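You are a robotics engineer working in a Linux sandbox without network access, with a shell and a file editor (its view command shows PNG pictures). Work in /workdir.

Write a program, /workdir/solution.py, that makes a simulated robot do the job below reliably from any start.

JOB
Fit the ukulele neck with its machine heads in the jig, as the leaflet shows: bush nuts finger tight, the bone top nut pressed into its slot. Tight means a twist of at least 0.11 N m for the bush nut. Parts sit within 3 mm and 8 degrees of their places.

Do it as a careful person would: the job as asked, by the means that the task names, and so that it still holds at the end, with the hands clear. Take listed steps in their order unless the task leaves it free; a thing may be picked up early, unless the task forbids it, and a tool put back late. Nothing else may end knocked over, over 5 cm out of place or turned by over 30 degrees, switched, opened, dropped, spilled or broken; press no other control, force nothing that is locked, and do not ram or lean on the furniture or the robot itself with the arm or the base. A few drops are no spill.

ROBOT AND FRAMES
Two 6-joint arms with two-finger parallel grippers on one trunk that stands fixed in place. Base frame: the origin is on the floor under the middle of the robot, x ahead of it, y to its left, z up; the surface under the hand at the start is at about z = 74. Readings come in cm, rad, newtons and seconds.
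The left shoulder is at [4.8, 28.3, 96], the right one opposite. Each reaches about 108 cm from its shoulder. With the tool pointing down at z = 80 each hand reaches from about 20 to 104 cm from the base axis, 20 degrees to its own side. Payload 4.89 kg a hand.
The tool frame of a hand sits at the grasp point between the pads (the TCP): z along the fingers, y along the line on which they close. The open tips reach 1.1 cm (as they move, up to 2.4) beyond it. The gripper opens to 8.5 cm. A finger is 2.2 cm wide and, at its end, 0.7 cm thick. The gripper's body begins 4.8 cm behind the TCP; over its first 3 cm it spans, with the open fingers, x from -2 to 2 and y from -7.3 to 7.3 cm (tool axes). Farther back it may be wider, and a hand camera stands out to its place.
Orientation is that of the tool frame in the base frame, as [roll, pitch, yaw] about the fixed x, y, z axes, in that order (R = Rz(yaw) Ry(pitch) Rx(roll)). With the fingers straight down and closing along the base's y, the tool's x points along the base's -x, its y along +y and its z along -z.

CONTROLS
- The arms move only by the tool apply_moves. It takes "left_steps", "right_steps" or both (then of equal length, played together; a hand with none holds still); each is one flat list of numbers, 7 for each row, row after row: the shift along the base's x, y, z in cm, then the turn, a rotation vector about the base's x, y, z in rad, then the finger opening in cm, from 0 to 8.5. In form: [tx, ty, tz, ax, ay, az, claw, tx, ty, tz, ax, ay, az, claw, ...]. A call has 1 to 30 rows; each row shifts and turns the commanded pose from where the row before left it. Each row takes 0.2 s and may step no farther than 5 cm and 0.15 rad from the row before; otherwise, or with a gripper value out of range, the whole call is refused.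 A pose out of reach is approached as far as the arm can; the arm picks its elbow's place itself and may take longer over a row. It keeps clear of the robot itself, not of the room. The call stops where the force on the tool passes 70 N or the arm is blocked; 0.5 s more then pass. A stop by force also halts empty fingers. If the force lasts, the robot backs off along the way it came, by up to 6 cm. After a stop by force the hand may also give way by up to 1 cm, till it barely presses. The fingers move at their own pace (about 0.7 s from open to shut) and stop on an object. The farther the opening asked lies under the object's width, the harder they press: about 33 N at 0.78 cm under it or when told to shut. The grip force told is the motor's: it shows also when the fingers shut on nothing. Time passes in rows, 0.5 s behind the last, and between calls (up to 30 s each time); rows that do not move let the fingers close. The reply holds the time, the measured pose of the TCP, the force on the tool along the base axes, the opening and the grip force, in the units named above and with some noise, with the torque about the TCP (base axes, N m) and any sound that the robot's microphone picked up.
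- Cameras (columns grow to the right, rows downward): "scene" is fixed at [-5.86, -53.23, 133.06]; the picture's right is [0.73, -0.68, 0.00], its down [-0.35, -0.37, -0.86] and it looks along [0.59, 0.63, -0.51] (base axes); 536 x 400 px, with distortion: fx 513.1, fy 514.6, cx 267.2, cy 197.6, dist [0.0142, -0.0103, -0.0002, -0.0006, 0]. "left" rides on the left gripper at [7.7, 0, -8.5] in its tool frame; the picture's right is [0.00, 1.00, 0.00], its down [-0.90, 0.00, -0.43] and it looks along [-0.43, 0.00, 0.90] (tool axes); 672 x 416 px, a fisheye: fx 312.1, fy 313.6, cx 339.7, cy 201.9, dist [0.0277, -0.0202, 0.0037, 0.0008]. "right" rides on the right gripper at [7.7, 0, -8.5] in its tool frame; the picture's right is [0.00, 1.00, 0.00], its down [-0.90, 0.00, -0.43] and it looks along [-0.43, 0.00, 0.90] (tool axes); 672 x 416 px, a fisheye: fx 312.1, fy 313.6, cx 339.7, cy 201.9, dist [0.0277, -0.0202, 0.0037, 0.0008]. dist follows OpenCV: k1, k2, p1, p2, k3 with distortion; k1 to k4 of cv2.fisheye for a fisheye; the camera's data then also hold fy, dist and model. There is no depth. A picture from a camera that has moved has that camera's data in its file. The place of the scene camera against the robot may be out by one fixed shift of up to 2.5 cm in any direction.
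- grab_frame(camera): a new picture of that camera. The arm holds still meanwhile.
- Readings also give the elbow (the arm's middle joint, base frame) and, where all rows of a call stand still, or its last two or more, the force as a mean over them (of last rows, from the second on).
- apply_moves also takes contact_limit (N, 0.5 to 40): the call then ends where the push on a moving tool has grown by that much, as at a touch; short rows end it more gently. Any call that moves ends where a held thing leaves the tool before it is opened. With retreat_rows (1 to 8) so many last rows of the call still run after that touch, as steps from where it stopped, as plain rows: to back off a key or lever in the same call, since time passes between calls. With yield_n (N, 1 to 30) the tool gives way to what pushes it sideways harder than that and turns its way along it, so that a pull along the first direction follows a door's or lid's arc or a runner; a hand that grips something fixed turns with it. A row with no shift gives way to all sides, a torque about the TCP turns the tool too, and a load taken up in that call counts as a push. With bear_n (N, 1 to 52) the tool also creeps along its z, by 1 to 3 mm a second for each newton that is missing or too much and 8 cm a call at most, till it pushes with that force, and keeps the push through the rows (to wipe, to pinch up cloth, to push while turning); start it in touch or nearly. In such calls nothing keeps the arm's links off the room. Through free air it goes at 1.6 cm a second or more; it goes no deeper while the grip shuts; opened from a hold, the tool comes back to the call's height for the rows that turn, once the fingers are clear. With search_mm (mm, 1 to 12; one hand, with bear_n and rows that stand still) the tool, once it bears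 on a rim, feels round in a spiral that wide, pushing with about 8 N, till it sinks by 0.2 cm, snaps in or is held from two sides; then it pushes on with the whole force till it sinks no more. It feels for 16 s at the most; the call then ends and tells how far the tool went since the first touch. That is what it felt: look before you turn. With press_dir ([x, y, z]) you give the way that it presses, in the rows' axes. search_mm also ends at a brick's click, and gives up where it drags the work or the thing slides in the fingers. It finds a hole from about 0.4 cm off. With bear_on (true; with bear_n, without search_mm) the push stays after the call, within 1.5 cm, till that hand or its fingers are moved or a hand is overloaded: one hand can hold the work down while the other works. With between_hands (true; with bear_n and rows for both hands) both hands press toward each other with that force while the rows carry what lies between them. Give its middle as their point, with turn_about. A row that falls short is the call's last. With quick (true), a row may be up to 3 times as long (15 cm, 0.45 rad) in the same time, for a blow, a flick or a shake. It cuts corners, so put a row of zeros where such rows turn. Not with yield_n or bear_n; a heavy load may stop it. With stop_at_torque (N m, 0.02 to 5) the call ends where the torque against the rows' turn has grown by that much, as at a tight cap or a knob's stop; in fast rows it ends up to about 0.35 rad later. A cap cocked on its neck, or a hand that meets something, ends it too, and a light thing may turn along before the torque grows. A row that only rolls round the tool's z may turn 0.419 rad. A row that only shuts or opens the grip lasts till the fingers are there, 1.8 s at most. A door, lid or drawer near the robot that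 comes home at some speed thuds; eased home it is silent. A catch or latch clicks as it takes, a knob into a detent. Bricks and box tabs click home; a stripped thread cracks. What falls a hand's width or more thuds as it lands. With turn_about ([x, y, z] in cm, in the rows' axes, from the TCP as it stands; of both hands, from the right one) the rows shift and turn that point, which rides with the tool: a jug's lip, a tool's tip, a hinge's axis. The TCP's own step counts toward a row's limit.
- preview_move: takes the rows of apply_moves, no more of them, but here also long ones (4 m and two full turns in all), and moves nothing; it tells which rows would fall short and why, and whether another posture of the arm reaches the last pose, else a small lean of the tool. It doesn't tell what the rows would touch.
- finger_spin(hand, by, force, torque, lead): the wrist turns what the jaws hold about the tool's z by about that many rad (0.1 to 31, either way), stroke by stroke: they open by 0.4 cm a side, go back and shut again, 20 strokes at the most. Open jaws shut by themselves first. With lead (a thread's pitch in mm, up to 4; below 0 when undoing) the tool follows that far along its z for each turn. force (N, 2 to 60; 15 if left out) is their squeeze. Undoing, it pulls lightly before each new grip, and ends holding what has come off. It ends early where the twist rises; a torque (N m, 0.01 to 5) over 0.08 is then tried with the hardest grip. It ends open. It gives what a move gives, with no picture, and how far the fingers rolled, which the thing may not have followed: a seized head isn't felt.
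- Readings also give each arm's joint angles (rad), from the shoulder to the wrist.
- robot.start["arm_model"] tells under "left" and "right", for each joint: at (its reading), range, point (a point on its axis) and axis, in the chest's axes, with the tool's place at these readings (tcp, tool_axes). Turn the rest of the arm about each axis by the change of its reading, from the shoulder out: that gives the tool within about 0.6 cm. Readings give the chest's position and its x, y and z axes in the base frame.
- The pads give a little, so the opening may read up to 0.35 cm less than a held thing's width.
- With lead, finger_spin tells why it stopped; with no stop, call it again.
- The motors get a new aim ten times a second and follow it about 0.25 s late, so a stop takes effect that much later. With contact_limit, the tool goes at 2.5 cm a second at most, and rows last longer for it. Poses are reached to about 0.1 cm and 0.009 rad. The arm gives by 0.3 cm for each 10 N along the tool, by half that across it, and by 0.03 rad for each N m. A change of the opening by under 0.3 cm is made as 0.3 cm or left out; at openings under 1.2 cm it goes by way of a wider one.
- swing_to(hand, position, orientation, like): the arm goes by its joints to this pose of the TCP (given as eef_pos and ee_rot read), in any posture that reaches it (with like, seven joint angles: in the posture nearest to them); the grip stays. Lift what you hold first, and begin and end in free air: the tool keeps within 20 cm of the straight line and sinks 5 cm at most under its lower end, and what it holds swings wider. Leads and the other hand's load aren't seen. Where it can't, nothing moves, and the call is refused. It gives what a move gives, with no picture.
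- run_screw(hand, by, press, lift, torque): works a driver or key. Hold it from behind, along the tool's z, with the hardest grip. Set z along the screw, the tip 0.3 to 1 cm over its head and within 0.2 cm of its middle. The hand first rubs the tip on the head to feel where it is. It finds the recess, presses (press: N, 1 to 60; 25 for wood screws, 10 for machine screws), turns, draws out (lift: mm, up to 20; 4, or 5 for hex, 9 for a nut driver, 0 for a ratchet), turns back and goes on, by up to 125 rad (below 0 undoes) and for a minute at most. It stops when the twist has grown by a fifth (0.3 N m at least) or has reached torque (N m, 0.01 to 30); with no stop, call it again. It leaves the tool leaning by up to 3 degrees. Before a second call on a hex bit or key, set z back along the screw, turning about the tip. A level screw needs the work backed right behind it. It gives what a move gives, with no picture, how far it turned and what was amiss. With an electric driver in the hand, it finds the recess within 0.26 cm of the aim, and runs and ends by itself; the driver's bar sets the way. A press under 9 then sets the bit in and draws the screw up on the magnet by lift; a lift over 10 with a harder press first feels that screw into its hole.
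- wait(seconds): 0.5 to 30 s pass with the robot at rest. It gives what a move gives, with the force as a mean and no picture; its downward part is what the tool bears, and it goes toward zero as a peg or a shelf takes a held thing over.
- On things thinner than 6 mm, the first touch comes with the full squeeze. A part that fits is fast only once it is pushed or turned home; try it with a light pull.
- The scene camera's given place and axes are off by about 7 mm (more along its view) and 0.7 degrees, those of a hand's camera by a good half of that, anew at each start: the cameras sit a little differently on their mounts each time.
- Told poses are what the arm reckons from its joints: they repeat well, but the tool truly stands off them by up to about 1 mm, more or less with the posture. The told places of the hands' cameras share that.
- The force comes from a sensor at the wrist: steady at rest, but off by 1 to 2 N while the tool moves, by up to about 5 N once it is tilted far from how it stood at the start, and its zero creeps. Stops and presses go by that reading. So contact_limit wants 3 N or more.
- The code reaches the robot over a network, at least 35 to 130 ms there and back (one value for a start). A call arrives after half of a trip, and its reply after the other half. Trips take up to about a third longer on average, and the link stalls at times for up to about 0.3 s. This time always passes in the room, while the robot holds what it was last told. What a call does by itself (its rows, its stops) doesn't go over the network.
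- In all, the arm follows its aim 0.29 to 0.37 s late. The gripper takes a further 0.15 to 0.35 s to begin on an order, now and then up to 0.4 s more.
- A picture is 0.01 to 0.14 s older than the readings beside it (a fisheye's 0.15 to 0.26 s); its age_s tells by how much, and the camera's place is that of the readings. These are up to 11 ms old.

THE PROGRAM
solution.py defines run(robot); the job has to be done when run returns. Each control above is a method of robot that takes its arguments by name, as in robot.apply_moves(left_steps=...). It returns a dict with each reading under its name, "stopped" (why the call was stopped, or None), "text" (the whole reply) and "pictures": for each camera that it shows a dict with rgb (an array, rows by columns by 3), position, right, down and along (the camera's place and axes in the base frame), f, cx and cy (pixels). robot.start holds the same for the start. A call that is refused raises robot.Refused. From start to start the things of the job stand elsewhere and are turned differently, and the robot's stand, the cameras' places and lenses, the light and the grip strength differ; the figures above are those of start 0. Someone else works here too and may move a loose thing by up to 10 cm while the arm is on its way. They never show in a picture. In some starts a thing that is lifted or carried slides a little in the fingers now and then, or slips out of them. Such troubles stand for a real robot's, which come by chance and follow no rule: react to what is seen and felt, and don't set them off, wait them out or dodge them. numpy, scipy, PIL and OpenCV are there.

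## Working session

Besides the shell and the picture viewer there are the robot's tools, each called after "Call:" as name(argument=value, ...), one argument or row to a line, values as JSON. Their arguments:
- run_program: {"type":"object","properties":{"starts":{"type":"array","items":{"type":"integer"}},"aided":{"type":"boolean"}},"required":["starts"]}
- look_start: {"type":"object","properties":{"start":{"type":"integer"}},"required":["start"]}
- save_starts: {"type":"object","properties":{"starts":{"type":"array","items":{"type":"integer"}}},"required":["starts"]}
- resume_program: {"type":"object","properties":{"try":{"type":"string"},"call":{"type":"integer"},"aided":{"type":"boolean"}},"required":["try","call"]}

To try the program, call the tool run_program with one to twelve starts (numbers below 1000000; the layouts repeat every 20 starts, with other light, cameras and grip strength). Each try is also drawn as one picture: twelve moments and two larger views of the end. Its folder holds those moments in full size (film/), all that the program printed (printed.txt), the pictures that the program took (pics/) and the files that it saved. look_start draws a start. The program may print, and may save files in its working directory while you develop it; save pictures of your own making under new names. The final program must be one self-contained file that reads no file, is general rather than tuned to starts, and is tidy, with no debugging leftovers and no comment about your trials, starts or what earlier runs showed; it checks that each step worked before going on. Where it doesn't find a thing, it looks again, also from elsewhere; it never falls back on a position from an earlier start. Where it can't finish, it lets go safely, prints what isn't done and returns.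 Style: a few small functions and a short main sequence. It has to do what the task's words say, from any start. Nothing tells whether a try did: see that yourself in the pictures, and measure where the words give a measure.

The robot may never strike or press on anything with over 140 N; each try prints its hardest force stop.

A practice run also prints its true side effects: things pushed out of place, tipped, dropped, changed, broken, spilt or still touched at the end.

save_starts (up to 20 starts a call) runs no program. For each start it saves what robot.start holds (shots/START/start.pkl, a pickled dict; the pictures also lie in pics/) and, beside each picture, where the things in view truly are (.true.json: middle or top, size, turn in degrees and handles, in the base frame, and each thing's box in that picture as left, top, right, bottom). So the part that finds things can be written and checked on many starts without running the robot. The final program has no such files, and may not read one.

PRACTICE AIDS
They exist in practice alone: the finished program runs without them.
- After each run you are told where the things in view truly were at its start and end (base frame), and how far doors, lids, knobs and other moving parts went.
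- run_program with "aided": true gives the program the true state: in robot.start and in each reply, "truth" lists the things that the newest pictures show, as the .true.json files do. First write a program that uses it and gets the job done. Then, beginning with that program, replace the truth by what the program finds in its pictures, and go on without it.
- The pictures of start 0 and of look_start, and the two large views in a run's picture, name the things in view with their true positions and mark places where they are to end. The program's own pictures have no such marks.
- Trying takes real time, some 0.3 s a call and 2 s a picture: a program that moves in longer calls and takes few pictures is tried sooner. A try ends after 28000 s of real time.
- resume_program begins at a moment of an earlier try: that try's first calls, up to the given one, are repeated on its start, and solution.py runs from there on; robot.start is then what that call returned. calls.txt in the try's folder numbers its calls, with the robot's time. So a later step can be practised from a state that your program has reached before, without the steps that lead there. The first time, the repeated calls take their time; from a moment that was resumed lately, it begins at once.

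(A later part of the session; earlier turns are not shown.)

View /workdir/v/a.png

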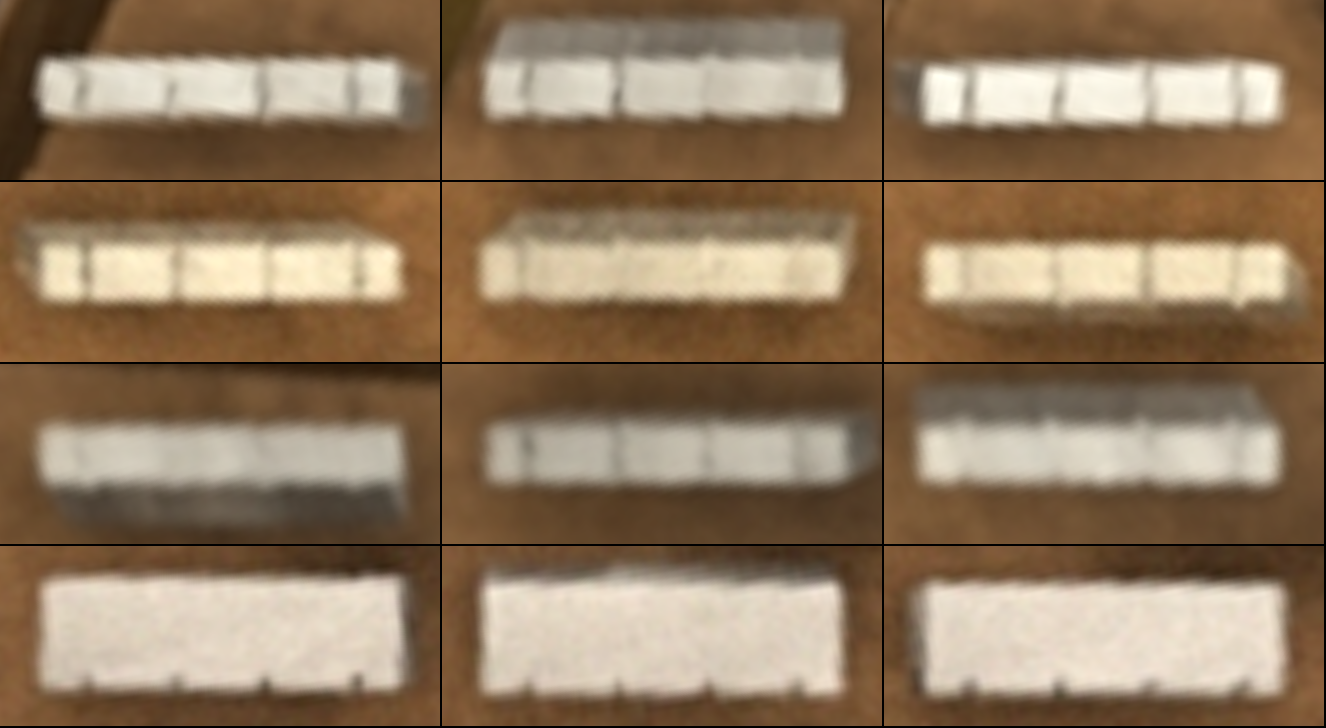

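```bash
cd /workdir; ls; ls src; wc -l src/p*.py; cat build.sh
```

```text
__pycache__
build.sh
pics
runs
shots
solution.py
src
src_old
start0
tr.py
v
vt.py
cal1.py
cal2.py
cal3.py
cal4.py
cal5.py
collect.py
dev.py
p1_geom.py
p2_models.py
p3_view.py
p4_hand.py
p5_find.py
p6_parts.py
p7_job.py
p8_neck.py
t1.py
t10.py
t11.py
t12.py
t13.py
t2.py
t3.py
t4.py
t5.py
t6.py
t7.py
t8.py
t9.py
v1.py
vt.py
x0.py
x1.py
x2.py
x3.py
x4.py
x5.py
   96 src/p1_geom.py
   72 src/p2_models.py
  196 src/p3_view.py
  133 src/p4_hand.py
   56 src/p5_find.py
  176 src/p6_parts.py
  200 src/p7_job.py
  178 src/p8_neck.py
 1107 total
#!/bin/bash
# build.sh [extra parts]: concatenates the source parts into solution.py
cd /workdir/src; cat p[0-9]_*.py "$@" > ../solution.py; python3 -m py_compile ../solution.py
```

```bash
cd /workdir/src; cat p1_geom.py p2_models.py p3_view.py
```

```text
"""Fits machine heads, neck, washers, bush nuts and bone nut together in the headstock jig.

Lengths are in cm, angles in rad. Each part is known by an edge model, which is fitted to
pictures of the hand cameras; each camera is first calibrated on its own fingers.
"""
from dataclasses import dataclass
from functools import cached_property, partial
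from itertools import chain, product

import cv2
import numpy as np
from scipy import ndimage
from scipy.spatial.transform import Rotation

X, Y, Z = np.eye(3)
PI = np.pi


# ---------------------------------------------------------------- geometry

def turn(vector):
    return Rotation.from_rotvec(vector).as_matrix()


def turn_of(matrix):
    return Rotation.from_matrix(matrix).as_rotvec()


def norm(v):
    return np.linalg.norm(v, axis=-1)


def unit(v):
    return v / (norm(v)[..., None] + 1e-12)


def wrap(angle, period=2 * PI):
    return (angle + period / 2) % period - period / 2


def bearing(v):
    return np.arctan2(v[1], v[0])


def between(a, b):
    """The angle between two unit vectors."""
    return np.arccos(np.clip(a @ b, -1, 1))


def righted(R):
    """The axes R, turned the shortest way until their z points up."""
    return turn(unit(np.cross(R[:, 2], Z)) * between(R[:, 2], Z)) @ R


def at_height(p, z):
    return np.array([p[0], p[1], z])


def span(half, step):
    return np.arange(-round(half / step), round(half / step) + 1) * step


def circle(count):
    return np.arange(count) * 2 * PI / count


class Pose:
    def __init__(self, p=(0, 0, 0), R=np.eye(3)):
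        self.p, self.R = np.array(p, float), np.array(R, float)

    def __call__(self, points):
        return np.asarray(points) @ self.R.T + self.p

    def __mul__(self, other):
        return Pose(self(other.p), self.R @ other.R)

    def __add__(self, shift):
        return Pose(self.p + shift, self.R)

    @property
    def inverse(self):
        return Pose(-self.p @ self.R, self.R.T)

    @property
    def up(self):
        return self.R[:, 2]

    @property
    def yaw(self):
        return bearing(self.R[:, 0])

    @property
    def tilt(self):
        return between(self.up, Z)


# ---------------------------------------------------------------- edge models
# A model is an array with a row for each edge point: place, direction, the normals of the two
# faces that meet there, and a flag for edges that show only as an outline.

def line(a, b, n1=Z, n2=Z, gap=0.15, outline_only=False):
    a, b = np.array(a, float), np.array(b, float)
    count = max(1, round(norm(b - a) / gap))
    return np.array([[*(a + (b - a) * (k + 0.5) / count), *unit(b - a), *n1, *n2, outline_only]
                     for k in range(count)])


def face(corners, z, gap=0.15, side=1):
    """The rim of a flat figure, seen from above (or from below, with side -1)."""
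    points = [at_height(c, z) for c in corners]
    return np.vstack([line(a, b, side * Z, side * Z, gap) for a, b in zip(points, points[1:] + points[:1])])


def prism(corners, low, high, gap=0.15, rims=(0, 1)):
    points = np.array([at_height(c, 0) for c in corners])
    nexts = np.roll(points, -1, 0)
    normals = unit(np.cross(nexts - points, Z))
    edges = []
    for a, b, n, before in zip(points, nexts, normals, np.roll(normals, 1, 0)):
        edges.append(line(a + low * Z, a + high * Z, n, before, gap, n @ before > 0.7))
        for rim in rims:
            z, cap = ((low, -Z), (high, Z))[rim]
            edges.append(line(a + z * Z, b + z * Z, cap, n, gap))
    return np.vstack(edges)


def ring(radius, sides=20, x=0, y=0):
    return [(x + radius * np.cos(a), y + radius * np.sin(a)) for a in circle(sides)]


def box(half_x, half_y, x=0, y=0):
    return [(x + half_x * i, y + half_y * j) for i, j in ((-1, -1), (1, -1), (1, 1), (-1, 1))]


def moved(model, pose):
    return np.hstack([pose(model[:, :3]), *(model[:, i:i + 3] @ pose.R.T for i in (3, 6, 9)), model[:, 12:]])


def outline(model):
    return np.hstack([model[:, :12], np.ones((len(model), 1))])


def walls(corners, height_x, height_y):
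    """The outline of upright walls; those that face along x and along y differ in height."""
    points = [at_height(c, 0) for c in corners]
    return outline(np.vstack([line(a + h * Z, b + h * Z, Z if h else -Z, unit(np.cross(b - a, Z)), 0.2)
                              for a, b in zip(points, points[1:] + points[:1])
                              for h in (0, height_x if a[0] == b[0] else height_y)]))


# Jig and neck: x runs toward the heel from the middle of the four pockets or holes.
GRID = [np.array([x, y, 0]) for x, y in box(2.6, 2.1)]
JIG = np.vstack([walls(box(1.145, 1.14, x, y)[::-1], 0.7, 0.33) for x, y, _ in GRID] + [walls(box(4.98, 3.98), 0.7, 0.55)])
HEADSTOCK = [(5.99, 2.09), (4.41, 3.5), (-4.55, 3.5), (-5.95, 0), (-4.55, -3.5), (4.41, -3.5), (5.99, -2.09)]
NECK = np.vstack([line((*a, 0), (*b, 0), gap=0.25) for a, b in zip(HEADSTOCK, HEADSTOCK[1:])]
                 + [face(ring(0.495, 20, x, y), 0) for x, y, _ in GRID]
                 + [face(box(0.445, 1.76, 5.49), 0.6, 0.25), face([(6.6, -1.8), (35.6, -2.3), (35.6, 2.3), (6.6, 1.8)], 0.94, 0.3)]
                 + [face(ring(0.257, 12, x), 0.94) for x in (16.5, 20.14, 24.86, 27.58, 31.11)])
# Machine head: x runs along the key from the middle of its underside.
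BUTTON = [(3.3 + 0.67 * np.cos(a), 0.67 * np.sin(a) + 0.26 * np.sign(np.sin(a)) - 0.49) for a in (np.arange(16) + 0.5) * PI / 8]
HEAD = np.vstack([face(box(0.98, 0.98), 1), face(BUTTON, 0.75), prism(ring(0.47), 1.2, 2.9, rims=()),
                  prism(ring(0.28), 3.2, 4.45, rims=(1,)),
                  moved(prism(ring(0.133, 20, -0.75, -0.49), 1.3, 2.6, rims=()), Pose(R=turn(PI / 2 * Y)))])
NUT = np.vstack([prism(ring(0.927, 6), -0.44, 0.44), face(ring(0.495), 0.44), face(ring(0.495), -0.44, side=-1)])
WASHER = np.vstack([prism(ring(0.95, 32), -0.1, 0.1, rims=(1,)), face(ring(0.52), 0.1)])
BONE = prism(box(0.29, 1.79), -0.55, 0.55)


# ---------------------------------------------------------------- pictures and fitting

def tip_length(width):
    """How far the fingertips reach beyond the TCP at an opening."""
    return 5.7 * np.sqrt(1 - ((width - 1.2) / 11.4) ** 2) - 3.27


# Tints, less that of the table.
BARE, WOODS = (0, 0), [(-0.07, -0.085), (-0.11, -0.17), (-0.2, -0.17)]
GREY, RED, DARK, GREEN = (-0.3, -0.44), (0.13, -0.2), (-0.15, -0.42), (-0.65, -0.15)
STEEL, BRASS, IVORY = (-0.27, -0.42), (-0.12, 0.06), (-0.24, -0.35)


def tints(rgb):
    """Colours without their brightness: log(red / green) and log(green / blue)."""
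    return -np.diff(np.log(cv2.GaussianBlur(rgb.astype(np.float32), (0, 0), 0.8) + 4))


def likeness(colours, *wanted, spread=0.07):
    return np.nan_to_num(np.exp(-0.5 * np.min([norm(colours - tint) for tint in wanted], 0) ** 2 / spread ** 2))


def table_tint(pictures):
    """The commonest warm colour in pictures of the table."""
    colours = np.vstack([tints(picture["rgb"])[::3, ::3].reshape(-1, 2) for picture in pictures])
    counts, *bins = np.histogram2d(*colours.T, 80, ((0.15, 0.55), (0.3, 0.7)))
    return [edges[i] for edges, i in zip(bins, np.unravel_index(ndimage.gaussian_filter(counts, 3).argmax(), counts.shape))]


class View:
    """A hand camera's picture, with the poses of camera and tool."""

    def __init__(self, picture, camera, tool=None, width=None, balance=0):
        self.rgb, self.camera, self.tool, self.width, self.balance = picture["rgb"], camera, tool, width, balance
        self.focal = np.array([picture["f"], picture["fy"]])
        self.centre = np.array([picture["cx"], picture["cy"]])
        self.lens = [*picture["dist"][::-1], 1]
        self.size = np.array(self.rgb.shape[1::-1])
        lab = cv2.cvtColor(self.rgb.astype(np.float32) / 255, cv2.COLOR_RGB2Lab)
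        self.image = cv2.GaussianBlur(lab * np.float32([1, 1.3, 1.3]), (0, 0), 0.7)

    def project(self, points):
        q = (points - self.camera.p) @ self.camera.R
        radius = norm(q[..., :2]) + 1e-9
        angle = np.arctan2(radius, q[..., 2])
        return self.centre + self.focal * q[..., :2] * (angle * np.polyval(self.lens, angle ** 2) / radius)[..., None]

    def sample(self, pixels, image=None):
        pixels = pixels.astype(np.float32)
        return cv2.remap(self.image if image is None else image, pixels[..., 0], pixels[..., 1], cv2.INTER_CUBIC)

    def lightness(self, points):
        return self.sample(self.project(points[None]))[0, :, 0]

    def sees(self, points):
        """Which points lie in the picture and not behind the gripper."""
        pixels = self.project(points)
        seen = (pixels > 6).all(-1) & (pixels < self.size - 6).all(-1) & (norm(pixels - self.centre) < 320)
        if self.tool is None:
            return seen
        eye, tip, half = self.tool.inverse(self.camera.p), tip_length(self.width), self.width / 2
        blocks = np.array([((-1.15, half - 0.04, -9), (1.15, half + 0.8, tip + 0.03)),
                           ((-0.9, half + 0.5, -9), (0.9, half + 1.5, tip - 0.7)),
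                           ((-2.1, max(half - 1.5, 0), -9), (2.1, half + 4.5, tip - 3.7)), ((-3.8, 0, -9), (3.8, 7, -6.3))])
        walls = np.float32(np.vstack([blocks, blocks * (1, -1, 1)]) - eye).T[..., None]
        reach = walls / np.float32(self.tool.inverse(points) - eye + 1e-9).T[:, None, None]
        return seen & (reach.min(1).max(0) > np.minimum(reach.max(1).min(0), 1)).all(0)

    def edges(self, model, pose):
        """The model's visible edge points, their pixels and the unit normals in the picture."""
        to_eye = unit(pose.inverse(self.camera.p) - model[:, :3])
        first, second = ((to_eye * model[:, i:i + 3]).sum(1) > 0 for i in (6, 9))
        model = model[np.where(model[:, 12], first ^ second, first | second)]
        model = model[self.sees(pose(model[:, :3]))]
        points = pose(model[:, :3])
        pixels = self.project(points)
        along = self.project(points + 0.01 * model[:, 3:6] @ pose.R.T) - pixels
        length = norm(along) * norm(points - self.camera.p) / (0.01 * self.focal[0])
        return points, pixels, unit(along)[:, ::-1] * (1, -1), np.minimum(length, 1)

    def nearest_edge(self, pixels, normals, reach):
        """Along each normal, the offset of the likeliest edge (pixels) and its contrast."""
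        steps = span(reach + 1, 0.5)
        across = pixels[:, None] + steps[:, None] * normals[:, None]
        profile = sum(self.sample(across + k * normals[:, None, ::-1] * (1, -1)) for k in (-1, 0, 1)) / 3
        slope = norm(profile[:, 2:] - profile[:, :-2])
        before, here, after = slope[:, :-2], slope[:, 1:-1], slope[:, 2:]
        merit = (here >= np.maximum(before, after)) * np.sqrt(here) * np.exp(-0.5 * (steps[2:-2] / reach) ** 2)
        best = np.arange(len(pixels)), merit.argmax(1)
        fine = 0.25 * (after - before)[best] / (2 * here - before - after + 1e-6)[best]
        return steps[2:-2][best[1]] + np.clip(fine, -0.25, 0.25), here[best] * (merit[best] > 0)

    @cached_property
    def edge_maps(self):
        """For eight directions, how clearly an edge runs across each pixel (0 to 1)."""
        dx, dy = (cv2.Sobel(self.image, -1, *order) / 8 for order in ((1, 0), (0, 1)))
        xx, xy, yy = ((a * b) @ np.ones(3, np.float32) for a, b in ((dx, dx), (dx, dy), (dy, dy)))
        power = xx + yy + 1e-6
        maps = [(xx * c * c + 2 * xy * c * s + yy * s * s) / power for c, s in np.float32(ring(1, 16)[:8])]
        return np.array([cv2.dilate(m ** 3 * power / (power + CONTRAST ** 2), np.ones((3, 3))) for m in maps])

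    @cached_property
    def cues(self):
        """For each pixel: its tint, how unlike table and wood that is, and how far edges run all ways round it."""
        colours = tints(self.rgb) - np.float32(self.balance)
        edges = np.array([cv2.GaussianBlur(m, (0, 0), 6) for m in self.edge_maps])
        busy = (edges + np.roll(edges, 1, 0) + np.roll(edges, -1, 0)).min(0)
        return np.float32(np.dstack([colours, 1 - likeness(colours, BARE, *WOODS), busy]))

    def cues_at(self, points):
        """The cues where the points show, or NaN for those out of sight."""
        cues, seen = np.full((len(points), 4), np.nan, np.float32), self.sees(points)
        column, row = np.rint(self.project(points[seen])).astype(int).T
        cues[seen] = self.cues[row, column]
        return cues


CONTRAST = 3.0
FREE = (1, 1, 1, 0.5, 0.5, 0.5)
LEVEL = (1, 1, 1, 0.001, 0.001, 0.5)


def fit(model, pose, views, give=FREE, reaches=(4, 3, 2, 2)):
    """Pulls the model onto the edges in the views; `give` is how far each freedom may yield."""
    start = pose
    for reach in reaches:
        rows, offsets, weights = [np.zeros((0, 6))], [[]], [[]]
        for view in views:
            points, pixels, normals, length = view.edges(model, pose)
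            if len(points):
                offset, contrast = view.nearest_edge(pixels, normals, reach)
                slope = ((view.project(points[:, None] + 0.01 * np.eye(3)) - pixels[:, None]) * normals[:, None]).sum(-1)
                rows.append(100 * np.hstack([slope, np.cross(points - pose.p, slope)]))
                offsets.append(offset)
                weights.append(length * contrast ** 2 / (contrast ** 2 + CONTRAST ** 2))
        rows, offsets, weights = map(np.concatenate, (rows, offsets, weights))
        stiffness, step = 1 / np.square(give), np.zeros(6)
        drift = np.r_[pose.p - start.p, turn_of(pose.R @ start.R.T)]
        for scale in (reach, reach / 2, reach / 4, reach / 4):
            w = weights / (1 + ((offsets - rows @ step) / scale) ** 2)
            step = np.linalg.solve(rows.T * w @ rows + np.diag(stiffness), rows.T * w @ offsets - stiffness * drift)
        pose = Pose(pose.p + step[:3], turn(step[3:]) @ pose.R)
    return pose


def match(model, pose, views):
    """The share of the model's visible edges that the views bear out."""
    found, total = 0, 10
    for view in views:
        points, pixels, normals, length = view.edges(model, pose)
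        if len(points):
            offset, contrast = view.nearest_edge(pixels, normals, 2)
            found += length @ (np.exp(-0.5 * (offset / 0.8) ** 2) * contrast ** 2 / (contrast ** 2 + CONTRAST ** 2))
            total += length.sum()
    return found / total


def search(model, views, poses, shifts, give=FREE, keep=6):
    """Tries the model in these poses with all the shifts, refines the best and gives (match, pose)."""
    trials = []
    for pose in poses:
        votes, total = np.zeros(len(shifts)), 10
        for view in views:
            _, pixels, normals, length = view.edges(model, pose)
            direction = np.rint(np.arctan2(normals[:, 1], normals[:, 0]) * 8 / PI).astype(int) % 8
            index = direction * view.size.prod() + np.rint(pixels).astype(int) @ (1, view.size[0])
            slides = np.rint(view.project(pose.p + shifts) - view.project(pose.p)).astype(int) @ (1, view.size[0])
            votes += view.edge_maps.take(slides[:, None] + index, mode="clip") @ length
            total += length.sum()
        trials.append((votes.max() / total, pose + shifts[votes.argmax()]))
    trials.sort(key=lambda trial: -trial[0])
    poses = [fit(model, pose, views, give) for _, pose in trials[:keep]]
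    return max(((match(model, pose, views), pose) for pose in poses), key=lambda trial: trial[0])


def shifts(half_xy, step, heights=(0,)):
    return np.array(list(product(span(half_xy, step), span(half_xy, step), heights)))


FINGERS = np.vstack([line(np.multiply(a, (1, side, 1)), np.multiply(b, (1, side, 1)), X, X, 0.1) for side in (1, -1)
                     for a, b in (((1.087, 4.40, 0.818), (1.087, 4.86, 0.818)),
                                  ((0.75, 4.272, 1.120), (-0.75, 4.272, 1.112)),
                                  ((-1.096, 4.272, 0.6), (-1.078, 4.272, -2.4)),
                                  ((1.088, 4.429, 0.6), (1.106, 4.429, -2.4)),
                                  ((1.088, 4.942, 0.6), (1.106, 4.942, -2.4)),
                                  ((1.107, 4.48, -2.623), (1.107, 4.87, -2.623)))])


def camera_mount(pictures, told):
    """The camera's true pose on the tool, from where the open fingers show in its pictures."""
    view = View(dict(pictures[0], rgb=np.median([p["rgb"] for p in pictures], 0)), told)
    guesses = [Pose(p) for p in shifts(1.2, 0.3, span(1.2, 0.3))]
    _, fingers = search(FINGERS, [view], guesses, shifts(0.14, 0.07), (1, 1, 1, 0.02, 0.02, 0.02), 12)
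    return fit(FINGERS, fingers, [view], (1, 1, 1, 0.1, 0.1, 0.1), (2, 2, 2)).inverse * told
```

```bash
cd /workdir/src; cat p4_hand.py p5_find.py
```

```text
# ---------------------------------------------------------------- the hands

OPEN = 8.5
TABLE = 74.0
HOVER = 84.0
REACH = 85.5
WRIST = 2.85
STILL = np.zeros(6)


class Setback(Exception):
    """Something went wrong that a fresh look and another try may mend."""


def pointing(yaw, pitch=0):
    """The tool's axes with the fingers down and, at yaw 0, the camera on the robot's side; pitch raises the camera."""
    return turn(yaw * Z) @ turn((PI + pitch) * Y)


class Hand:
    def __init__(self, robot, side):
        self.robot, self.side, self.claw = robot, side, OPEN
        self.base = at_height(robot.start["arm_model"][side]["point"][0], 0)
        self.note(robot.start)
        self.first = robot.start["pictures"][side]
        axes = Rotation.from_matrix(np.transpose([self.first[axis] for axis in ("right", "down", "along")]))
        self.mount = self.pose.inverse * Pose(self.first["position"], axes.as_matrix())
        self.balance = self.held = self.kind = None

    def note(self, reply):
        self.reply, self.parked = reply, False
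        self.pose = Pose(reply[f"{self.side}_eef_pos"], Rotation.from_euler("xyz", reply[f"{self.side}_ee_rot"]).as_matrix())
        self.width = reply[f"{self.side}_grip_width"]

    def distance(self, point):
        return norm((point - self.base)[..., :2])

    def heading(self, point):
        return bearing(point - self.base)

    def wrist(self, pose):
        """The last joint's turn from its middle at a tool pose."""
        return wrap(bearing(pose.R[:, 1]) - PI / 2 - self.heading(pose.p))

    def rows(self, rows, **options):
        for i in range(0, len(rows), 30):
            steps = [float(v) for row in rows[i:i + 30] for v in (*row, self.claw)]
            self.note(self.robot.apply_moves(**{f"{self.side}_steps": steps}, **options))
            if self.reply["stopped"]:
                if not options:
                    raise Setback(self.reply["stopped"])
                return

    def go(self, target, step=4.5, swing=0.145, rest=0, **options):
        """Moves straight to the target, turning the way round that the wrist allows."""
        first, last = (self.heading(pose.p) + self.wrist(pose) for pose in (self.pose, target))
        start = turn(-first * Z) @ self.pose.R
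        lean = turn_of(turn(-last * Z) @ target.R @ start.T)
        count = int(max(norm(target.p - self.pose.p) / step, (abs(last - first) + norm(lean)) / swing)) + 1
        axes = [turn((first + (last - first) * k) * Z) @ turn(lean * k) @ start for k in np.linspace(0, 1, count + 1)]
        rows = [np.r_[(target.p - self.pose.p) / count, turn_of(b @ a.T)] for a, b in zip(axes, axes[1:])]
        self.rows(rows + [STILL] * rest, **options)

    def settle(self, target, within=0.04):
        """Moves to the target and corrects until the tool stands over it closely."""
        self.go(target, 1, rest=2)
        for _ in range(8):
            askew = norm(turn_of(target.R @ self.pose.R.T)) > 0.011
            if norm((target.p - self.pose.p)[:2]) < within and not askew:
                break
            self.go(Pose(self.pose.p + 0.7 * (target.p - self.pose.p), target.R if askew else self.pose.R), rest=1)

    def rise(self, height):
        if self.pose.p[2] < height - 0.5:
            self.go(Pose(at_height(self.pose.p, height), self.pose.R), 1.5)

    def travel(self, target):
        """Goes up to the target's height, if it is below that, and then across."""
        self.rise(target.p[2])
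        self.go(target, rest=2)

    def feel(self, shift, step=0.15, limit=3):
        """Moves gently by the shift and tells how much of it a touch has cut off."""
        target = self.pose + shift
        self.go(target, step, contact_limit=limit)
        return (target.p - self.pose.p) @ unit(shift)

    def grip(self, claw):
        self.claw = claw
        self.rows([STILL] * 2)

    def spin(self, angle, torque):
        """Turns a nut with a thread of 1 mm; true if that ended at the torque."""
        self.note(self.robot.finger_spin(hand=self.side, by=angle, force=15, torque=torque, lead=float(np.sign(angle))))
        return "torque" in (self.reply["stopped"] or "")

    def let_go(self, gap=1.2):
        """Opens a little and draws back along the fingers."""
        self.held = None
        self.grip(min(self.width + gap, OPEN))
        self.go(self.pose + -3.5 * self.pose.up, 0.7)
        self.rise(HOVER)
        self.claw = OPEN

    def park(self):
        if not self.parked:
            self.travel(Pose((45, 1.2 * self.base[1], 98), pointing(0)))
        self.parked = True

    def picture(self):
        return self.robot.grab_frame(camera=self.side)["pictures"][self.side]

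    def look_from(self, poses):
        """Views from these tool poses; the first ones also serve to calibrate the camera."""
        pictures, tools = [], []
        for pose in poses:
            self.travel(pose)
            pictures.append(self.picture())
            tools.append(self.pose)
        if self.balance is None:
            self.mount, self.balance = camera_mount(pictures + [self.first], self.mount), table_tint(pictures)
        return [View(picture, tool * self.mount, tool, self.width, self.balance) for picture, tool in zip(pictures, tools)]

    def hover(self, point, height=HOVER):
        """Three views from all round a point."""
        turns = np.sign(self.wrist(self.pose) + 1e-9) * np.array([2.1, 0, -2.1])
        return self.look_from([Pose(at_height(point, height), pointing(self.heading(point) + yaw)) for yaw in turns])

    def look_inside(self):
        """A view in the tool's frame."""
        return View(self.picture(), self.mount, Pose(), self.width)


# ---------------------------------------------------------------- finding things

CELL = 0.25
CELLS = np.stack(np.meshgrid(np.arange(22, 92, CELL), np.arange(-62, 58, CELL), 0, indexing="ij"), -1)[:, :, 0]


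def chart(views, z):
    """The table from above: for each cell, the mean cues at height z in the four nearest views."""
    points = CELLS.reshape(-1, 3) + z * Z
    distances = np.array([norm(points - view.camera.p) for view in views])
    cues = np.full((*distances.shape, 4), np.nan, np.float32)
    for layer, near, view in zip(cues, distances < 42, views):
        layer[near] = view.cues_at(points[near])
    order = np.argsort(distances + 100 * np.isnan(cues[..., 0]), 0)[:4]
    cues = np.ma.masked_invalid(np.take_along_axis(cues, order[..., None], 0)).mean(0)
    return np.float32(cues.filled((9, 9, 1, 0))).reshape(*CELLS.shape[:2], 4)


def find_pattern(views, z, patches):
    """Where patches (outline, tint) lie best on the chart, as a pose; later ones cover earlier ones."""
    colours, trials = chart(views, z)[::2, ::2, :2], []
    maps = [np.float32(likeness(colours, tint, spread=0.13)) for _, tint in patches]
    half = int(max(norm(np.array(corners)).max() for corners, _ in patches) / (2 * CELL)) + 1
    for yaw in span(PI, PI / 60):
        stencil = np.zeros((2 * half + 1,) * 2, np.uint8)
        for k, (corners, _) in enumerate(patches, 1):
            cv2.fillPoly(stencil, [np.int32(np.rint(corners @ turn(yaw * Z)[1::-1, :2].T / (2 * CELL)) + half)], k)
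        score = sum(cv2.filter2D(m, -1, np.float32(stencil == k) / (stencil == k).sum(), borderType=cv2.BORDER_CONSTANT)
                    for k, m in enumerate(maps, 1))
        trials.append((score.max() / len(maps), Pose(CELLS[::2, ::2].reshape(-1, 3)[score.argmax()] + z * Z, turn(yaw * Z))))
    return max(trials, key=lambda trial: trial[0])[1]


def nearest(views, point, count=4):
    return sorted((view for view in views if view.sees(point[None])[0]), key=lambda view: norm(view.camera.p - point))[:count]


def find_jig(views):
    return find_pattern(views, TABLE + 1.5, [(box(8, 5.3), WOODS[2]), (box(4.9, 3.9), GREY), (box(1.5, 2.5, 33.5), GREEN)])


def find_neck(views):
    return find_pattern(views, TABLE + 3, [(HEADSTOCK, RED), (box(9, 1.6, 16), DARK)])


def blobs(views, heights):
    """Points, clearest first, where something small lies."""
    levels = []
    for z in heights:
        cues = chart(views, z)
        small = cv2.morphologyEx(cues[..., 2], cv2.MORPH_TOPHAT, cv2.getStructuringElement(cv2.MORPH_ELLIPSE, (13, 13)))
        levels.append(cv2.GaussianBlur(small, (0, 0), 0.5 / CELL) + 0.4 * cues[..., 3])
    level = np.max(levels, 0)
    peaks = (level == ndimage.maximum_filter(level, 7)) & (level > 0.25)
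    points = CELLS[peaks] + np.take(heights, np.argmax(levels, 0)[peaks])[:, None] * Z
    return points[np.argsort(-level[peaks])]
```

```bash
cd /workdir/src; cat p6_parts.py p7_job.py
```

```text
# ---------------------------------------------------------------- the small parts

def spins(count, alike=1):
    return [turn(angle / alike * Z) for angle in circle(count)]


def leanings(step, most):
    """Rotations that lean the z axis all ways, up to an angle."""
    return [turn(angle * at_height(axis, 0)) for angle in np.arange(step, most + 1e-6, step)
            for axis in ring(1, round(2 * PI * np.sin(angle) / step))]


def products(*turns):
    return [np.linalg.multi_dot(factors) for factors in product(*turns)]


@dataclass
class Grip:
    pose: Pose              # the held point and the tool's axes, in the part's frame
    width: float
    depth: float            # how far the fingertips should pass that point
    shallowest: float       # and how far they must
    cost: float = 0
    fits: bool = True       # whether the part can be fitted in this grip


@dataclass(eq=False)
class Kind:
    name: str
    model: np.ndarray
    least: float            # the match that counts as seen
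    tint: tuple             # its tint, and how far that may stray
    upright: list           # the rotations in which it is sought first
    fallen: list            # and all the others
    grips: list
    seats: list             # its places on the jig or the neck
    slack: float            # how far above these it may come to rest
    turns: int = 1          # how many turns about its axis leave it alike
    two_sided: bool = False
    steady: float = 0.35    # the tilt from which it falls back upright
    radius: float = 1.2     # how far from a blob its origin may lie


HEADS = Kind("machine head", HEAD, least=0.42, tint=(STEEL, 0.2), upright=spins(60),
             fallen=products(spins(36), [turn(1.85 * X), turn(-1.85 * X), turn(-1.85 * Y)]),
             grips=[Grip(Pose(2.5 * Z, pointing(PI + a)), 0.95, 1.2, 0.15, 0.1 * a * a, abs(a) < 1.6) for a in wrap(circle(24))],
             seats=[Pose(p, turn(np.sign(p[1]) * PI / 2 * Z)) for p in GRID], slack=0.22)
WASHERS = Kind("washer", WASHER, least=0.45, tint=(STEEL, 0.12), upright=spins(1), fallen=leanings(0.25, 1.3),
               grips=[Grip(Pose(R=pointing(a)), 1.8, 0.22, 0, 0.5 * np.sin(a) ** 2) for a in circle(24)],
               seats=[Pose(p + 0.1 * Z) for p in GRID], slack=0.32, turns=12, two_sided=True, steady=1.0)
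NUTS = Kind("bush nut", NUT, least=0.4, tint=(BRASS, 0.25), upright=spins(6, 6),
            fallen=products(leanings(PI / 10, PI / 2), spins(3, 6)),
            grips=[Grip(Pose(R=pointing(a)), 1.65, 0.3, -0.15, 0.4 * abs(np.sin(3 * a))) for a in circle(24)],
            seats=[Pose(p + 0.64 * Z) for p in GRID], slack=0.85, turns=12, two_sided=True, steady=0.7)
BONES = Kind("bone nut", BONE, least=0.52, tint=(IVORY, 0.08), upright=spins(30, 2),
             fallen=products(spins(24, 2), [turn(a * X) for a in span(0.4, 0.2)], [np.eye(3), turn(PI / 2 * Y)]),
             grips=[Grip(Pose(R=turn(roll * Y) @ pointing(a + yaw)), *rest) for a in circle(2) for roll, yaw, *rest in (
                 (0, PI / 2, 0.58, -0.15, -0.33), (0, 0, 3.55, 0.4, -0.05, 0, False),
                 (PI / 2, PI / 2, 1.1, 0.2, -0.05, 1, False), (-PI / 2, PI / 2, 1.1, 0.2, -0.05, 1, False))],
             seats=[Pose((6.27, 0, 0.85))], slack=0.22, turns=2, radius=2)
FLIP = Pose(R=turn(PI * Y))


def wrong_colour(kind, pose, views):
    """How far the colour inside a part's outline is from what it should be."""
    inside = pose(0.76 * kind.model[norm(kind.model[:, :3]) > 0.75, :3])
    cues = np.ma.median(np.ma.masked_invalid(np.vstack([view.cues_at(inside) for view in views])), 0).filled(9)
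    too_dark = kind is BONES and np.median([view.lightness(inside) / view.image[..., 0].mean() for view in views]) < 0.95
    return max(0, norm(cues[:2] - kind.tint[0]) - kind.tint[1]) + 0.2 * too_dark


def notches(bone, views):
    """The evidence that the bone's string notches, which show as dark lines or nicks, lie in the top of this pose."""
    if bone.up[2] < -0.5:
        return 0
    across = (-0.15, 0, 0.15) if bone.up[2] > 0.5 else (0.29 * np.sign(bone.R[2, 0]),)
    marks = np.array([(x, y, 0.5) for x in across for y in (-1.35, -0.45, 0.45, 1.35)])
    lights = np.array([[view.lightness(bone(marks + y * Y)).mean() for y in span(0.3, 0.05)] for view in views])
    return np.max(1 - lights[:, 4:-4].min(1) / lights[:, [0, 1, -2, -1]].mean(1)) - 0.03


def locate(kind, views, place, turns, radius):
    """The best match of such a part about a place, and its pose."""
    around = shifts(radius, 0.15, span(0.9, 0.3))
    quality, pose = search(kind.model, views, [Pose(place, R) for R in turns], around[around[:, 2] + place[2] > TABLE - 0.3])
    if kind is not HEADS and pose.up[2] < 0:
        pose = pose * FLIP
    if pose.tilt < 0.1:
        pose = fit(kind.model, Pose(pose.p, righted(pose.R)), views, LEVEL, (2, 2))
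    if kind is BONES:
        pose = max(pose, pose * FLIP, key=lambda way: notches(way, views))
    return quality - 1.5 * wrong_colour(kind, pose, views), pose


def sightings(kind, views, leads):
    """Places where such a part may lie: first those where it clearly stands, then the likeliest others."""
    for turns, least in ((kind.upright, kind.least + 0.12), (kind.fallen, kind.least - 0.05)):
        trials = [locate(kind, nearest(views, lead), lead, turns, kind.radius) for lead in leads]
        trials.sort(key=lambda trial: -trial[0])
        places = [pose.p for quality, pose in trials if quality > least]
        places = [place for k, place in enumerate(places) if all(norm(place - other) > 1 for other in places[:k])]
        yield from places[:6]


def seated(kind, views, seat):
    """The part's pose if one sits in this seat."""
    turns = kind.upright if kind.turns > 2 else spins(1)
    quality, pose = search(kind.model, views, [seat * Pose(R=R) for R in turns], shifts(0.3, 0.1, span(0.9, 0.15)), LEVEL)
    off = seat.inverse * pose
    if (quality - wrong_colour(kind, pose, views) > kind.least and norm(off.p[:2]) < 0.3 and -0.3 < off.p[2] < kind.slack
            and (kind.turns > 2 or abs(off.yaw) < 0.14)):
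        return pose


# ---------------------------------------------------------------- choosing a grasp

PITCHES = (-0.3, 1.22)
SURFACES = (([BARE], 0), (WOODS, TABLE + 0.95), ([RED], TABLE + 3.5), ([DARK], TABLE + 4.7))


def shell(width):
    """Points on the outside of fingers, knuckles, body and camera, in the tool's frame."""
    tip, half = tip_length(width), width / 2
    points = ([(x, half + y, tip - z) for x in span(1.2, 0.6) for y, z in ((0, 0), (0.4, 0), (0.8, 0), (0, 0.7), (1.4, 0.9), (1.5, 2.2))]
              + [(x, half + y, tip - z) for x in (-2, 0, 2) for y in (2, 4.5) for z in (3.7, 6)]
              + [(x, y, z) for x in (-3.8, 6, 10) for y in (1, 3) for z in (-7.5, -11)])
    return np.vstack([points, np.multiply(points, (1, -1, 1))])


def clash(tools, widths, views, jig):
    """For each tool pose, how much of the hand would lie in something.

    A point is free where some view shows a known surface behind it and below it. Above the things on
    the table all is free, but for the leaflet that leans behind the jig."""
    points = np.vstack([tool(shell(width)) for tool, width in zip(tools, widths)])
    free = 1.0 * (points[:, 2] > TABLE + 7.8)
    for view in views:
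        low = free < 0.8
        colours = view.cues_at(points[low])[:, :2]
        for known, top in SURFACES:
            free[low] = np.maximum(free[low], likeness(colours, *known) * (points[low, 2] > top))
    leaflet = jig.inverse(points)[:, 1] > 6.5 + 0.5 * (points[:, 2] - TABLE)
    return ((1 - free) ** 4 + leaflet).reshape(len(tools), -1).sum(1)


def release_pitch(held):
    """The tool's pitch that brings a held part nearest to upright, and the tilt that is left."""
    wanted = np.arctan2(held.up[0], -held.up[2]) if abs(held.up[1]) < 0.7 else 0
    pitch = np.clip(wanted, *PITCHES)
    return pitch, between(pointing(0, pitch) @ held.up, Z)


def grasps(kind, part):
    """All the ways to take a part, as (cost, tool pose, grip, whether it can be fitted so)."""
    points = part(kind.model[:, :3])
    floor = points[:, 2].min() + (-0.3 if kind is WASHERS else 0.08)
    for way, grip in product([part, part * FLIP][:1 + kind.two_sided], kind.grips):
        aligned = way * grip.pose
        lean, roll = np.arctan2(aligned.R[2, 0], -aligned.R[2, 2]), abs(aligned.R[2, 1])
        pitches = [lean] * int(-0.4 < lean < 0.8) + [-0.45, -0.25, -0.12, 0] * int(abs(lean) > 0.2)
        for pitch, offset in product(pitches if roll < 0.5 else [], span(0.8, 0.2)):
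            R = aligned.R @ turn((pitch - lean) * Y)
            middle = aligned.p + offset * R[:, 0]
            corner = 1.1 * abs(R[2, 0]) + (grip.width / 2 + 1) * roll
            depth = min(grip.depth, (middle[2] - corner - floor) / -R[2, 2])
            if depth > grip.shallowest and way.tilt < (1.8 if kind.two_sided else 4):
                tool = Pose(middle + (depth - tip_length(grip.width)) * R[:, 2], R)
                release, tilt = release_pitch(tool.inverse * way)
                down = -pointing(0, release)[2]
                fall = 1.1 * abs(down[0]) + tip_length(grip.width) * down[2] - (tool.inverse(points) @ down).max()
                fits = grip.fits and pitch == lean and abs(offset) < 0.5
                cost = (grip.cost + 0.6 * offset ** 2 + 4 * roll ** 2 + 3 * max(0, grip.shallowest + 0.2 - depth)
                        + 2 * min(tilt / kind.steady, 1.3) ** 2 + max(0, fall))
                yield cost, tool, tool.inverse * way, grip, fits


# ---------------------------------------------------------------- the bench

class Bench:
    """The hands and what they have seen. The left one assembles; the right one brings what is far."""

    def __init__(self, robot):
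        self.left, self.right = Hand(robot, "left"), Hand(robot, "right")
        self.jig = self.neck = self.views = self.neck_rest = None
        self.stale, self.surveys, self.blocked, self.turned_home = True, 0, [], set()

    def use(self, hand):
        (self.left if hand is self.right else self.right).park()
        return hand

    def survey(self):
        """Looks over the whole table, each time from other places."""
        shift, yaw = ((0, 0), (4, 0.9), (-4, -0.9))[self.surveys % 3]
        self.surveys += 1
        views = []
        for hand, ys in ((self.right, (-34, -18, -2)), (self.left, (42, 24, 6))):
            places = [(48, y) for y in ys] + [(68, y) for y in ys[::-1]]
            views += self.use(hand).look_from([Pose((x, y + shift, 94), pointing(yaw, 0.2)) for x, y in places])
        if self.jig is None:
            guess = find_jig(views)
            quality, jig = search(JIG, nearest(views, guess.p), [guess * Pose(R=turn(a * Z)) for a in span(0.06, 0.03)],
                                  shifts(0.7, 0.1, span(0.3, 0.3)), LEVEL)
            if quality < 0.45:
                raise Setback("the jig isn't found")
            self.jig = jig
        leads = blobs(views, TABLE + np.array([0.4, 1, 1.6] + [4.1, 4.9] * (self.neck is not None)))
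        leads = leads[(self.jig.inverse(leads)[:, :2] < (46, 12)).all(1)][:60]
        self.sightings = {kind: sightings(kind, views, leads) for kind in (HEADS, WASHERS, NUTS, BONES)}
        self.views, self.stale = views, False

    def inspect(self):
        """Views of the jig, from which it or the neck on it is measured anew."""
        views = self.use(self.left).hover(self.jig(2 * X), HOVER + 1)
        quality, neck = search(NECK, views, [self.jig * NECK_SEAT * Pose(R=turn(a * Z)) for a in span(0.04, 0.02)],
                               shifts(0.3, 0.1, span(0.3, 0.15)), LEVEL)
        self.neck = neck if quality > 0.45 and norm(neck.p - self.jig(NECK_SEAT.p)) < 0.35 else None
        if self.neck is None:
            quality, jig = search(JIG, views, [self.jig], shifts(0.3, 0.1), LEVEL)
            if quality > 0.5:
                self.jig = jig
        return views

    def seats(self, kind):
        if kind is not HEADS and self.neck is None:
            raise Setback("the neck isn't seen in its place")
        return [(self.jig if kind is HEADS else self.neck) * seat for seat in kind.seats]

    def find(self, kind, filled):
        """The hand for the next loose part of a kind, its pose, and close views of it."""
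        for place in self.sightings[kind]:
            if all(norm(place - seat.p) > 1 for seat in filled):
                hand = self.use(self.left if self.left.distance(place) < REACH else self.right)
                views = hand.hover(place - max(0, self.jig.inverse(place)[1] - 3) * self.jig.R[:, 1], max(HOVER, place[2] + 7))
                quality, pose = locate(kind, views, place, kind.upright + kind.fallen, kind.radius + 0.6)
                if quality > kind.least and all(norm(pose.p - seat.p) > 1 for seat in filled):
                    return hand, pose, views
        raise Setback(f"no loose {kind.name} is found")

    def free_spot(self, hand, pitch):
        """A tool pose on bare table, in reach of both hands, that leaves room for the hand."""
        bare = cv2.GaussianBlur(np.float32(likeness(chart(self.views, TABLE)[..., :2], BARE)), (0, 0), 1) > 0.4
        room = (CELL * ndimage.distance_transform_edt(np.pad(bare, 1))[1:-1, 1:-1])[::6, ::6].ravel()
        spots = CELLS[::6, ::6].reshape(-1, 3) + TABLE * Z
        cost = 0.04 * norm(spots - self.jig.p) - np.minimum(room, 5.5) + 9 * (self.jig.inverse(spots)[:, 1] > 0)
        cost += np.maximum(0, np.maximum(self.left.distance(spots), hand.distance(spots)) - 76)
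        best = np.argsort(cost)[:120]
        sideways = PI / 2 * np.sign(-hand.base[1]) * (pitch > 0.5)
        tools = [Pose(spot, pointing(hand.heading(spot) + sideways, pitch)) for spot in spots[best]]
        clashes = clash([tool + 2.4 * Z for tool in tools], [3] * len(tools), self.views, self.jig)
        return tools[np.argmin(cost[best] + 0.2 * clashes)]


# ---------------------------------------------------------------- handling

def fitting_pose(bench, kind, held, seat):
    """The handiest tool pose that puts a held part in its seat, and its cost."""
    tools = [seat * Pose(R=R) * held.inverse for R in spins(kind.turns)]
    costs = [0.02 * abs(bench.left.wrist(tool)) + 9 * (abs(bench.left.wrist(tool)) > WRIST)
             + 0.1 * max(0, bench.jig.inverse(tool(7.7 * X))[1] - 6) for tool in tools]
    return tools[np.argmin(costs)], min(costs)


def choose_grasp(bench, hand, kind, part, seat, views):
    """The cheapest grasp that is clear of everything else and hasn't failed before."""
    options = []
    for cost, tool, held, grip, fits in grasps(kind, part):
        if abs(hand.wrist(tool)) < WRIST:
            fitting = fitting_pose(bench, kind, held, seat)[1] if fits and hand is bench.left else 9
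            cost += sum(2 * np.exp(-(norm(tool.p - bad.p) / 0.6) ** 2 - (norm(turn_of(tool.R @ bad.R.T)) / 0.4) ** 2)
                        for bad in bench.blocked)
            options.append((cost + min(fitting, 1.5), tool, held, grip, fitting < 1.5))
    options = sorted(options, key=lambda option: option[0])[:400]
    if not options:
        raise Setback(f"the {kind.name} lies so that it can't be taken")
    clashes = clash([option[1] for option in options], [option[3].width + 1.2 for option in options],
                    views + nearest(bench.views, part.p), bench.jig)
    return options[np.argmin([option[0] + 0.5 * more for option, more in zip(options, clashes)])][1:]


def take(bench, hand, tool, width, spare, gap=1.2):
    """Feels down to a grasp and shuts the fingers; `spare` is how far short of it they may stop."""
    hand.claw, start = width + gap, tool + -2.5 * tool.up
    hand.travel(Pose(at_height(start.p, max(HOVER, start.p[2] + 2)), tool.R))
    touched = hand.feel(start.p - hand.pose.p, 0.5) > 0.4
    if not touched:
        hand.settle(start, 0.07)
    if touched or hand.feel(2.5 * tool.up, 0.25) > spare:
        bench.blocked.append(tool)
        hand.go(hand.pose + -2 * tool.up, 0.7)
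        raise Setback("the fingers met something")
    hand.grip(0)
    if abs(hand.width - width) > 0.3:
        bench.blocked.append(tool)
        hand.let_go()
        raise Setback("the grip missed")


def carry(hand, tool):
    """Takes what is held to a tool pose and makes sure that it is still there."""
    width = hand.width
    hand.travel(tool)
    if hand.width < width - 0.35:
        raise Setback("the part has slipped out")


def check_hold(hand, kind):
    """Measures the part in the fingers; false if it has slid."""
    views, held = [hand.look_inside()], hand.held
    spin, still = 0.3 * (kind is HEADS) + 0.001, 0.002
    quality, seen = search(kind.model, views, [held * Pose(R=turn(a * Z)) for a in span(spin, 0.05)], shifts(0, 1),
                           (0.1, still, still, still, still, spin))
    slides = np.array([(x, 0, z) for x in span(1.4, 0.07) for z in span(1.2, 0.3)])
    other, slid = search(kind.model, views, [Pose(held.p, turn(a * Y) @ held.R) for a in span(0.5, 0.1)], slides,
                         (0.2, still, 0.2, still, 0.1, spin))
    firm = quality > max(0.25, 0.7 * other) and abs(seen.p[0] - held.p[0]) < 0.2
    hand.held = seen if firm else slid
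    return firm


def insert(hand, tool, slack):
    """Lowers the held part into its seat, trying a little aside where it catches."""
    hand.go(tool + 3.2 * Z, 1)
    hand.settle(tool + 2.6 * Z, 0.07)
    if hand.feel(-1.5 * Z, 0.25) > 0.3:
        return False
    for aside in [(0, 0)] + ring(0.08, 4) + ring(0.15, 6):
        hand.settle(tool + at_height(aside, 1.1))
        if hand.feel((tool.p[2] - 0.15 - hand.pose.p[2]) * Z, 0.1) < slack + 0.15:
            return True
        hand.go(hand.pose + 0.5 * Z)
    return False


def set_down(bench, hand, kind):
    """Puts the held part on a free spot, as upright as the hand can, to be taken afresh."""
    tool = bench.free_spot(hand, release_pitch(hand.held)[0])
    tool = Pose(tool.p - tool.R @ hand.held.p, tool.R)
    lowest = min(tool(shell(hand.width))[:, 2].min(), (tool * hand.held)(kind.model[:, :3])[:, 2].min())
    tool += (TABLE - lowest) * Z
    carry(hand, Pose(at_height(tool.p, HOVER + 1.5), tool.R))
    hand.go(tool + 2.5 * Z, 1.5, rest=1)
    hand.feel(-4 * Z, 0.2)
    place = at_height(hand.pose(hand.held.p), TABLE + 0.4)
    hand.let_go(1.6)
    bench.sightings[kind] = chain([place], bench.sightings[kind])


def bring(bench, kind, seat, filled):
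    """Takes a loose part and puts it in the seat, or else on a free spot."""
    hand, part, views = bench.find(kind, filled)
    tool, held, grip, fits = choose_grasp(bench, hand, kind, part, seat, views)
    depth = tip_length(grip.width) - held(grip.pose.p)[2]
    take(bench, hand, tool, grip.width, max(0.15, depth - grip.shallowest))
    hand.kind, hand.held = kind, held + (tool.p - hand.pose.p) @ tool.R * (1, 0, 1)
    if fits:
        tool = fitting_pose(bench, kind, hand.held, seat)[0]
        carry(hand, Pose(at_height(tool.p, HOVER + 1.5 * (kind is HEADS)), tool.R))
        if check_hold(hand, kind) and insert(hand, fitting_pose(bench, kind, hand.held, seat)[0], kind.slack):
            if kind is BONES:
                hand.rows([STILL] * 8, bear_n=PRESS)
            return hand.let_go()
        hand.rise(HOVER + 1.5)
    set_down(bench, hand, kind)


def fill(bench, kind):
    """Brings a part to the next empty seat; true once none is empty."""
    views = bench.inspect()
    filled, empty = [], []
    for seat in bench.seats(kind):
        (filled if seated(kind, views, seat) else empty).append(seat)
    if empty:
        bring(bench, kind, empty[0], filled)
    return not empty
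```

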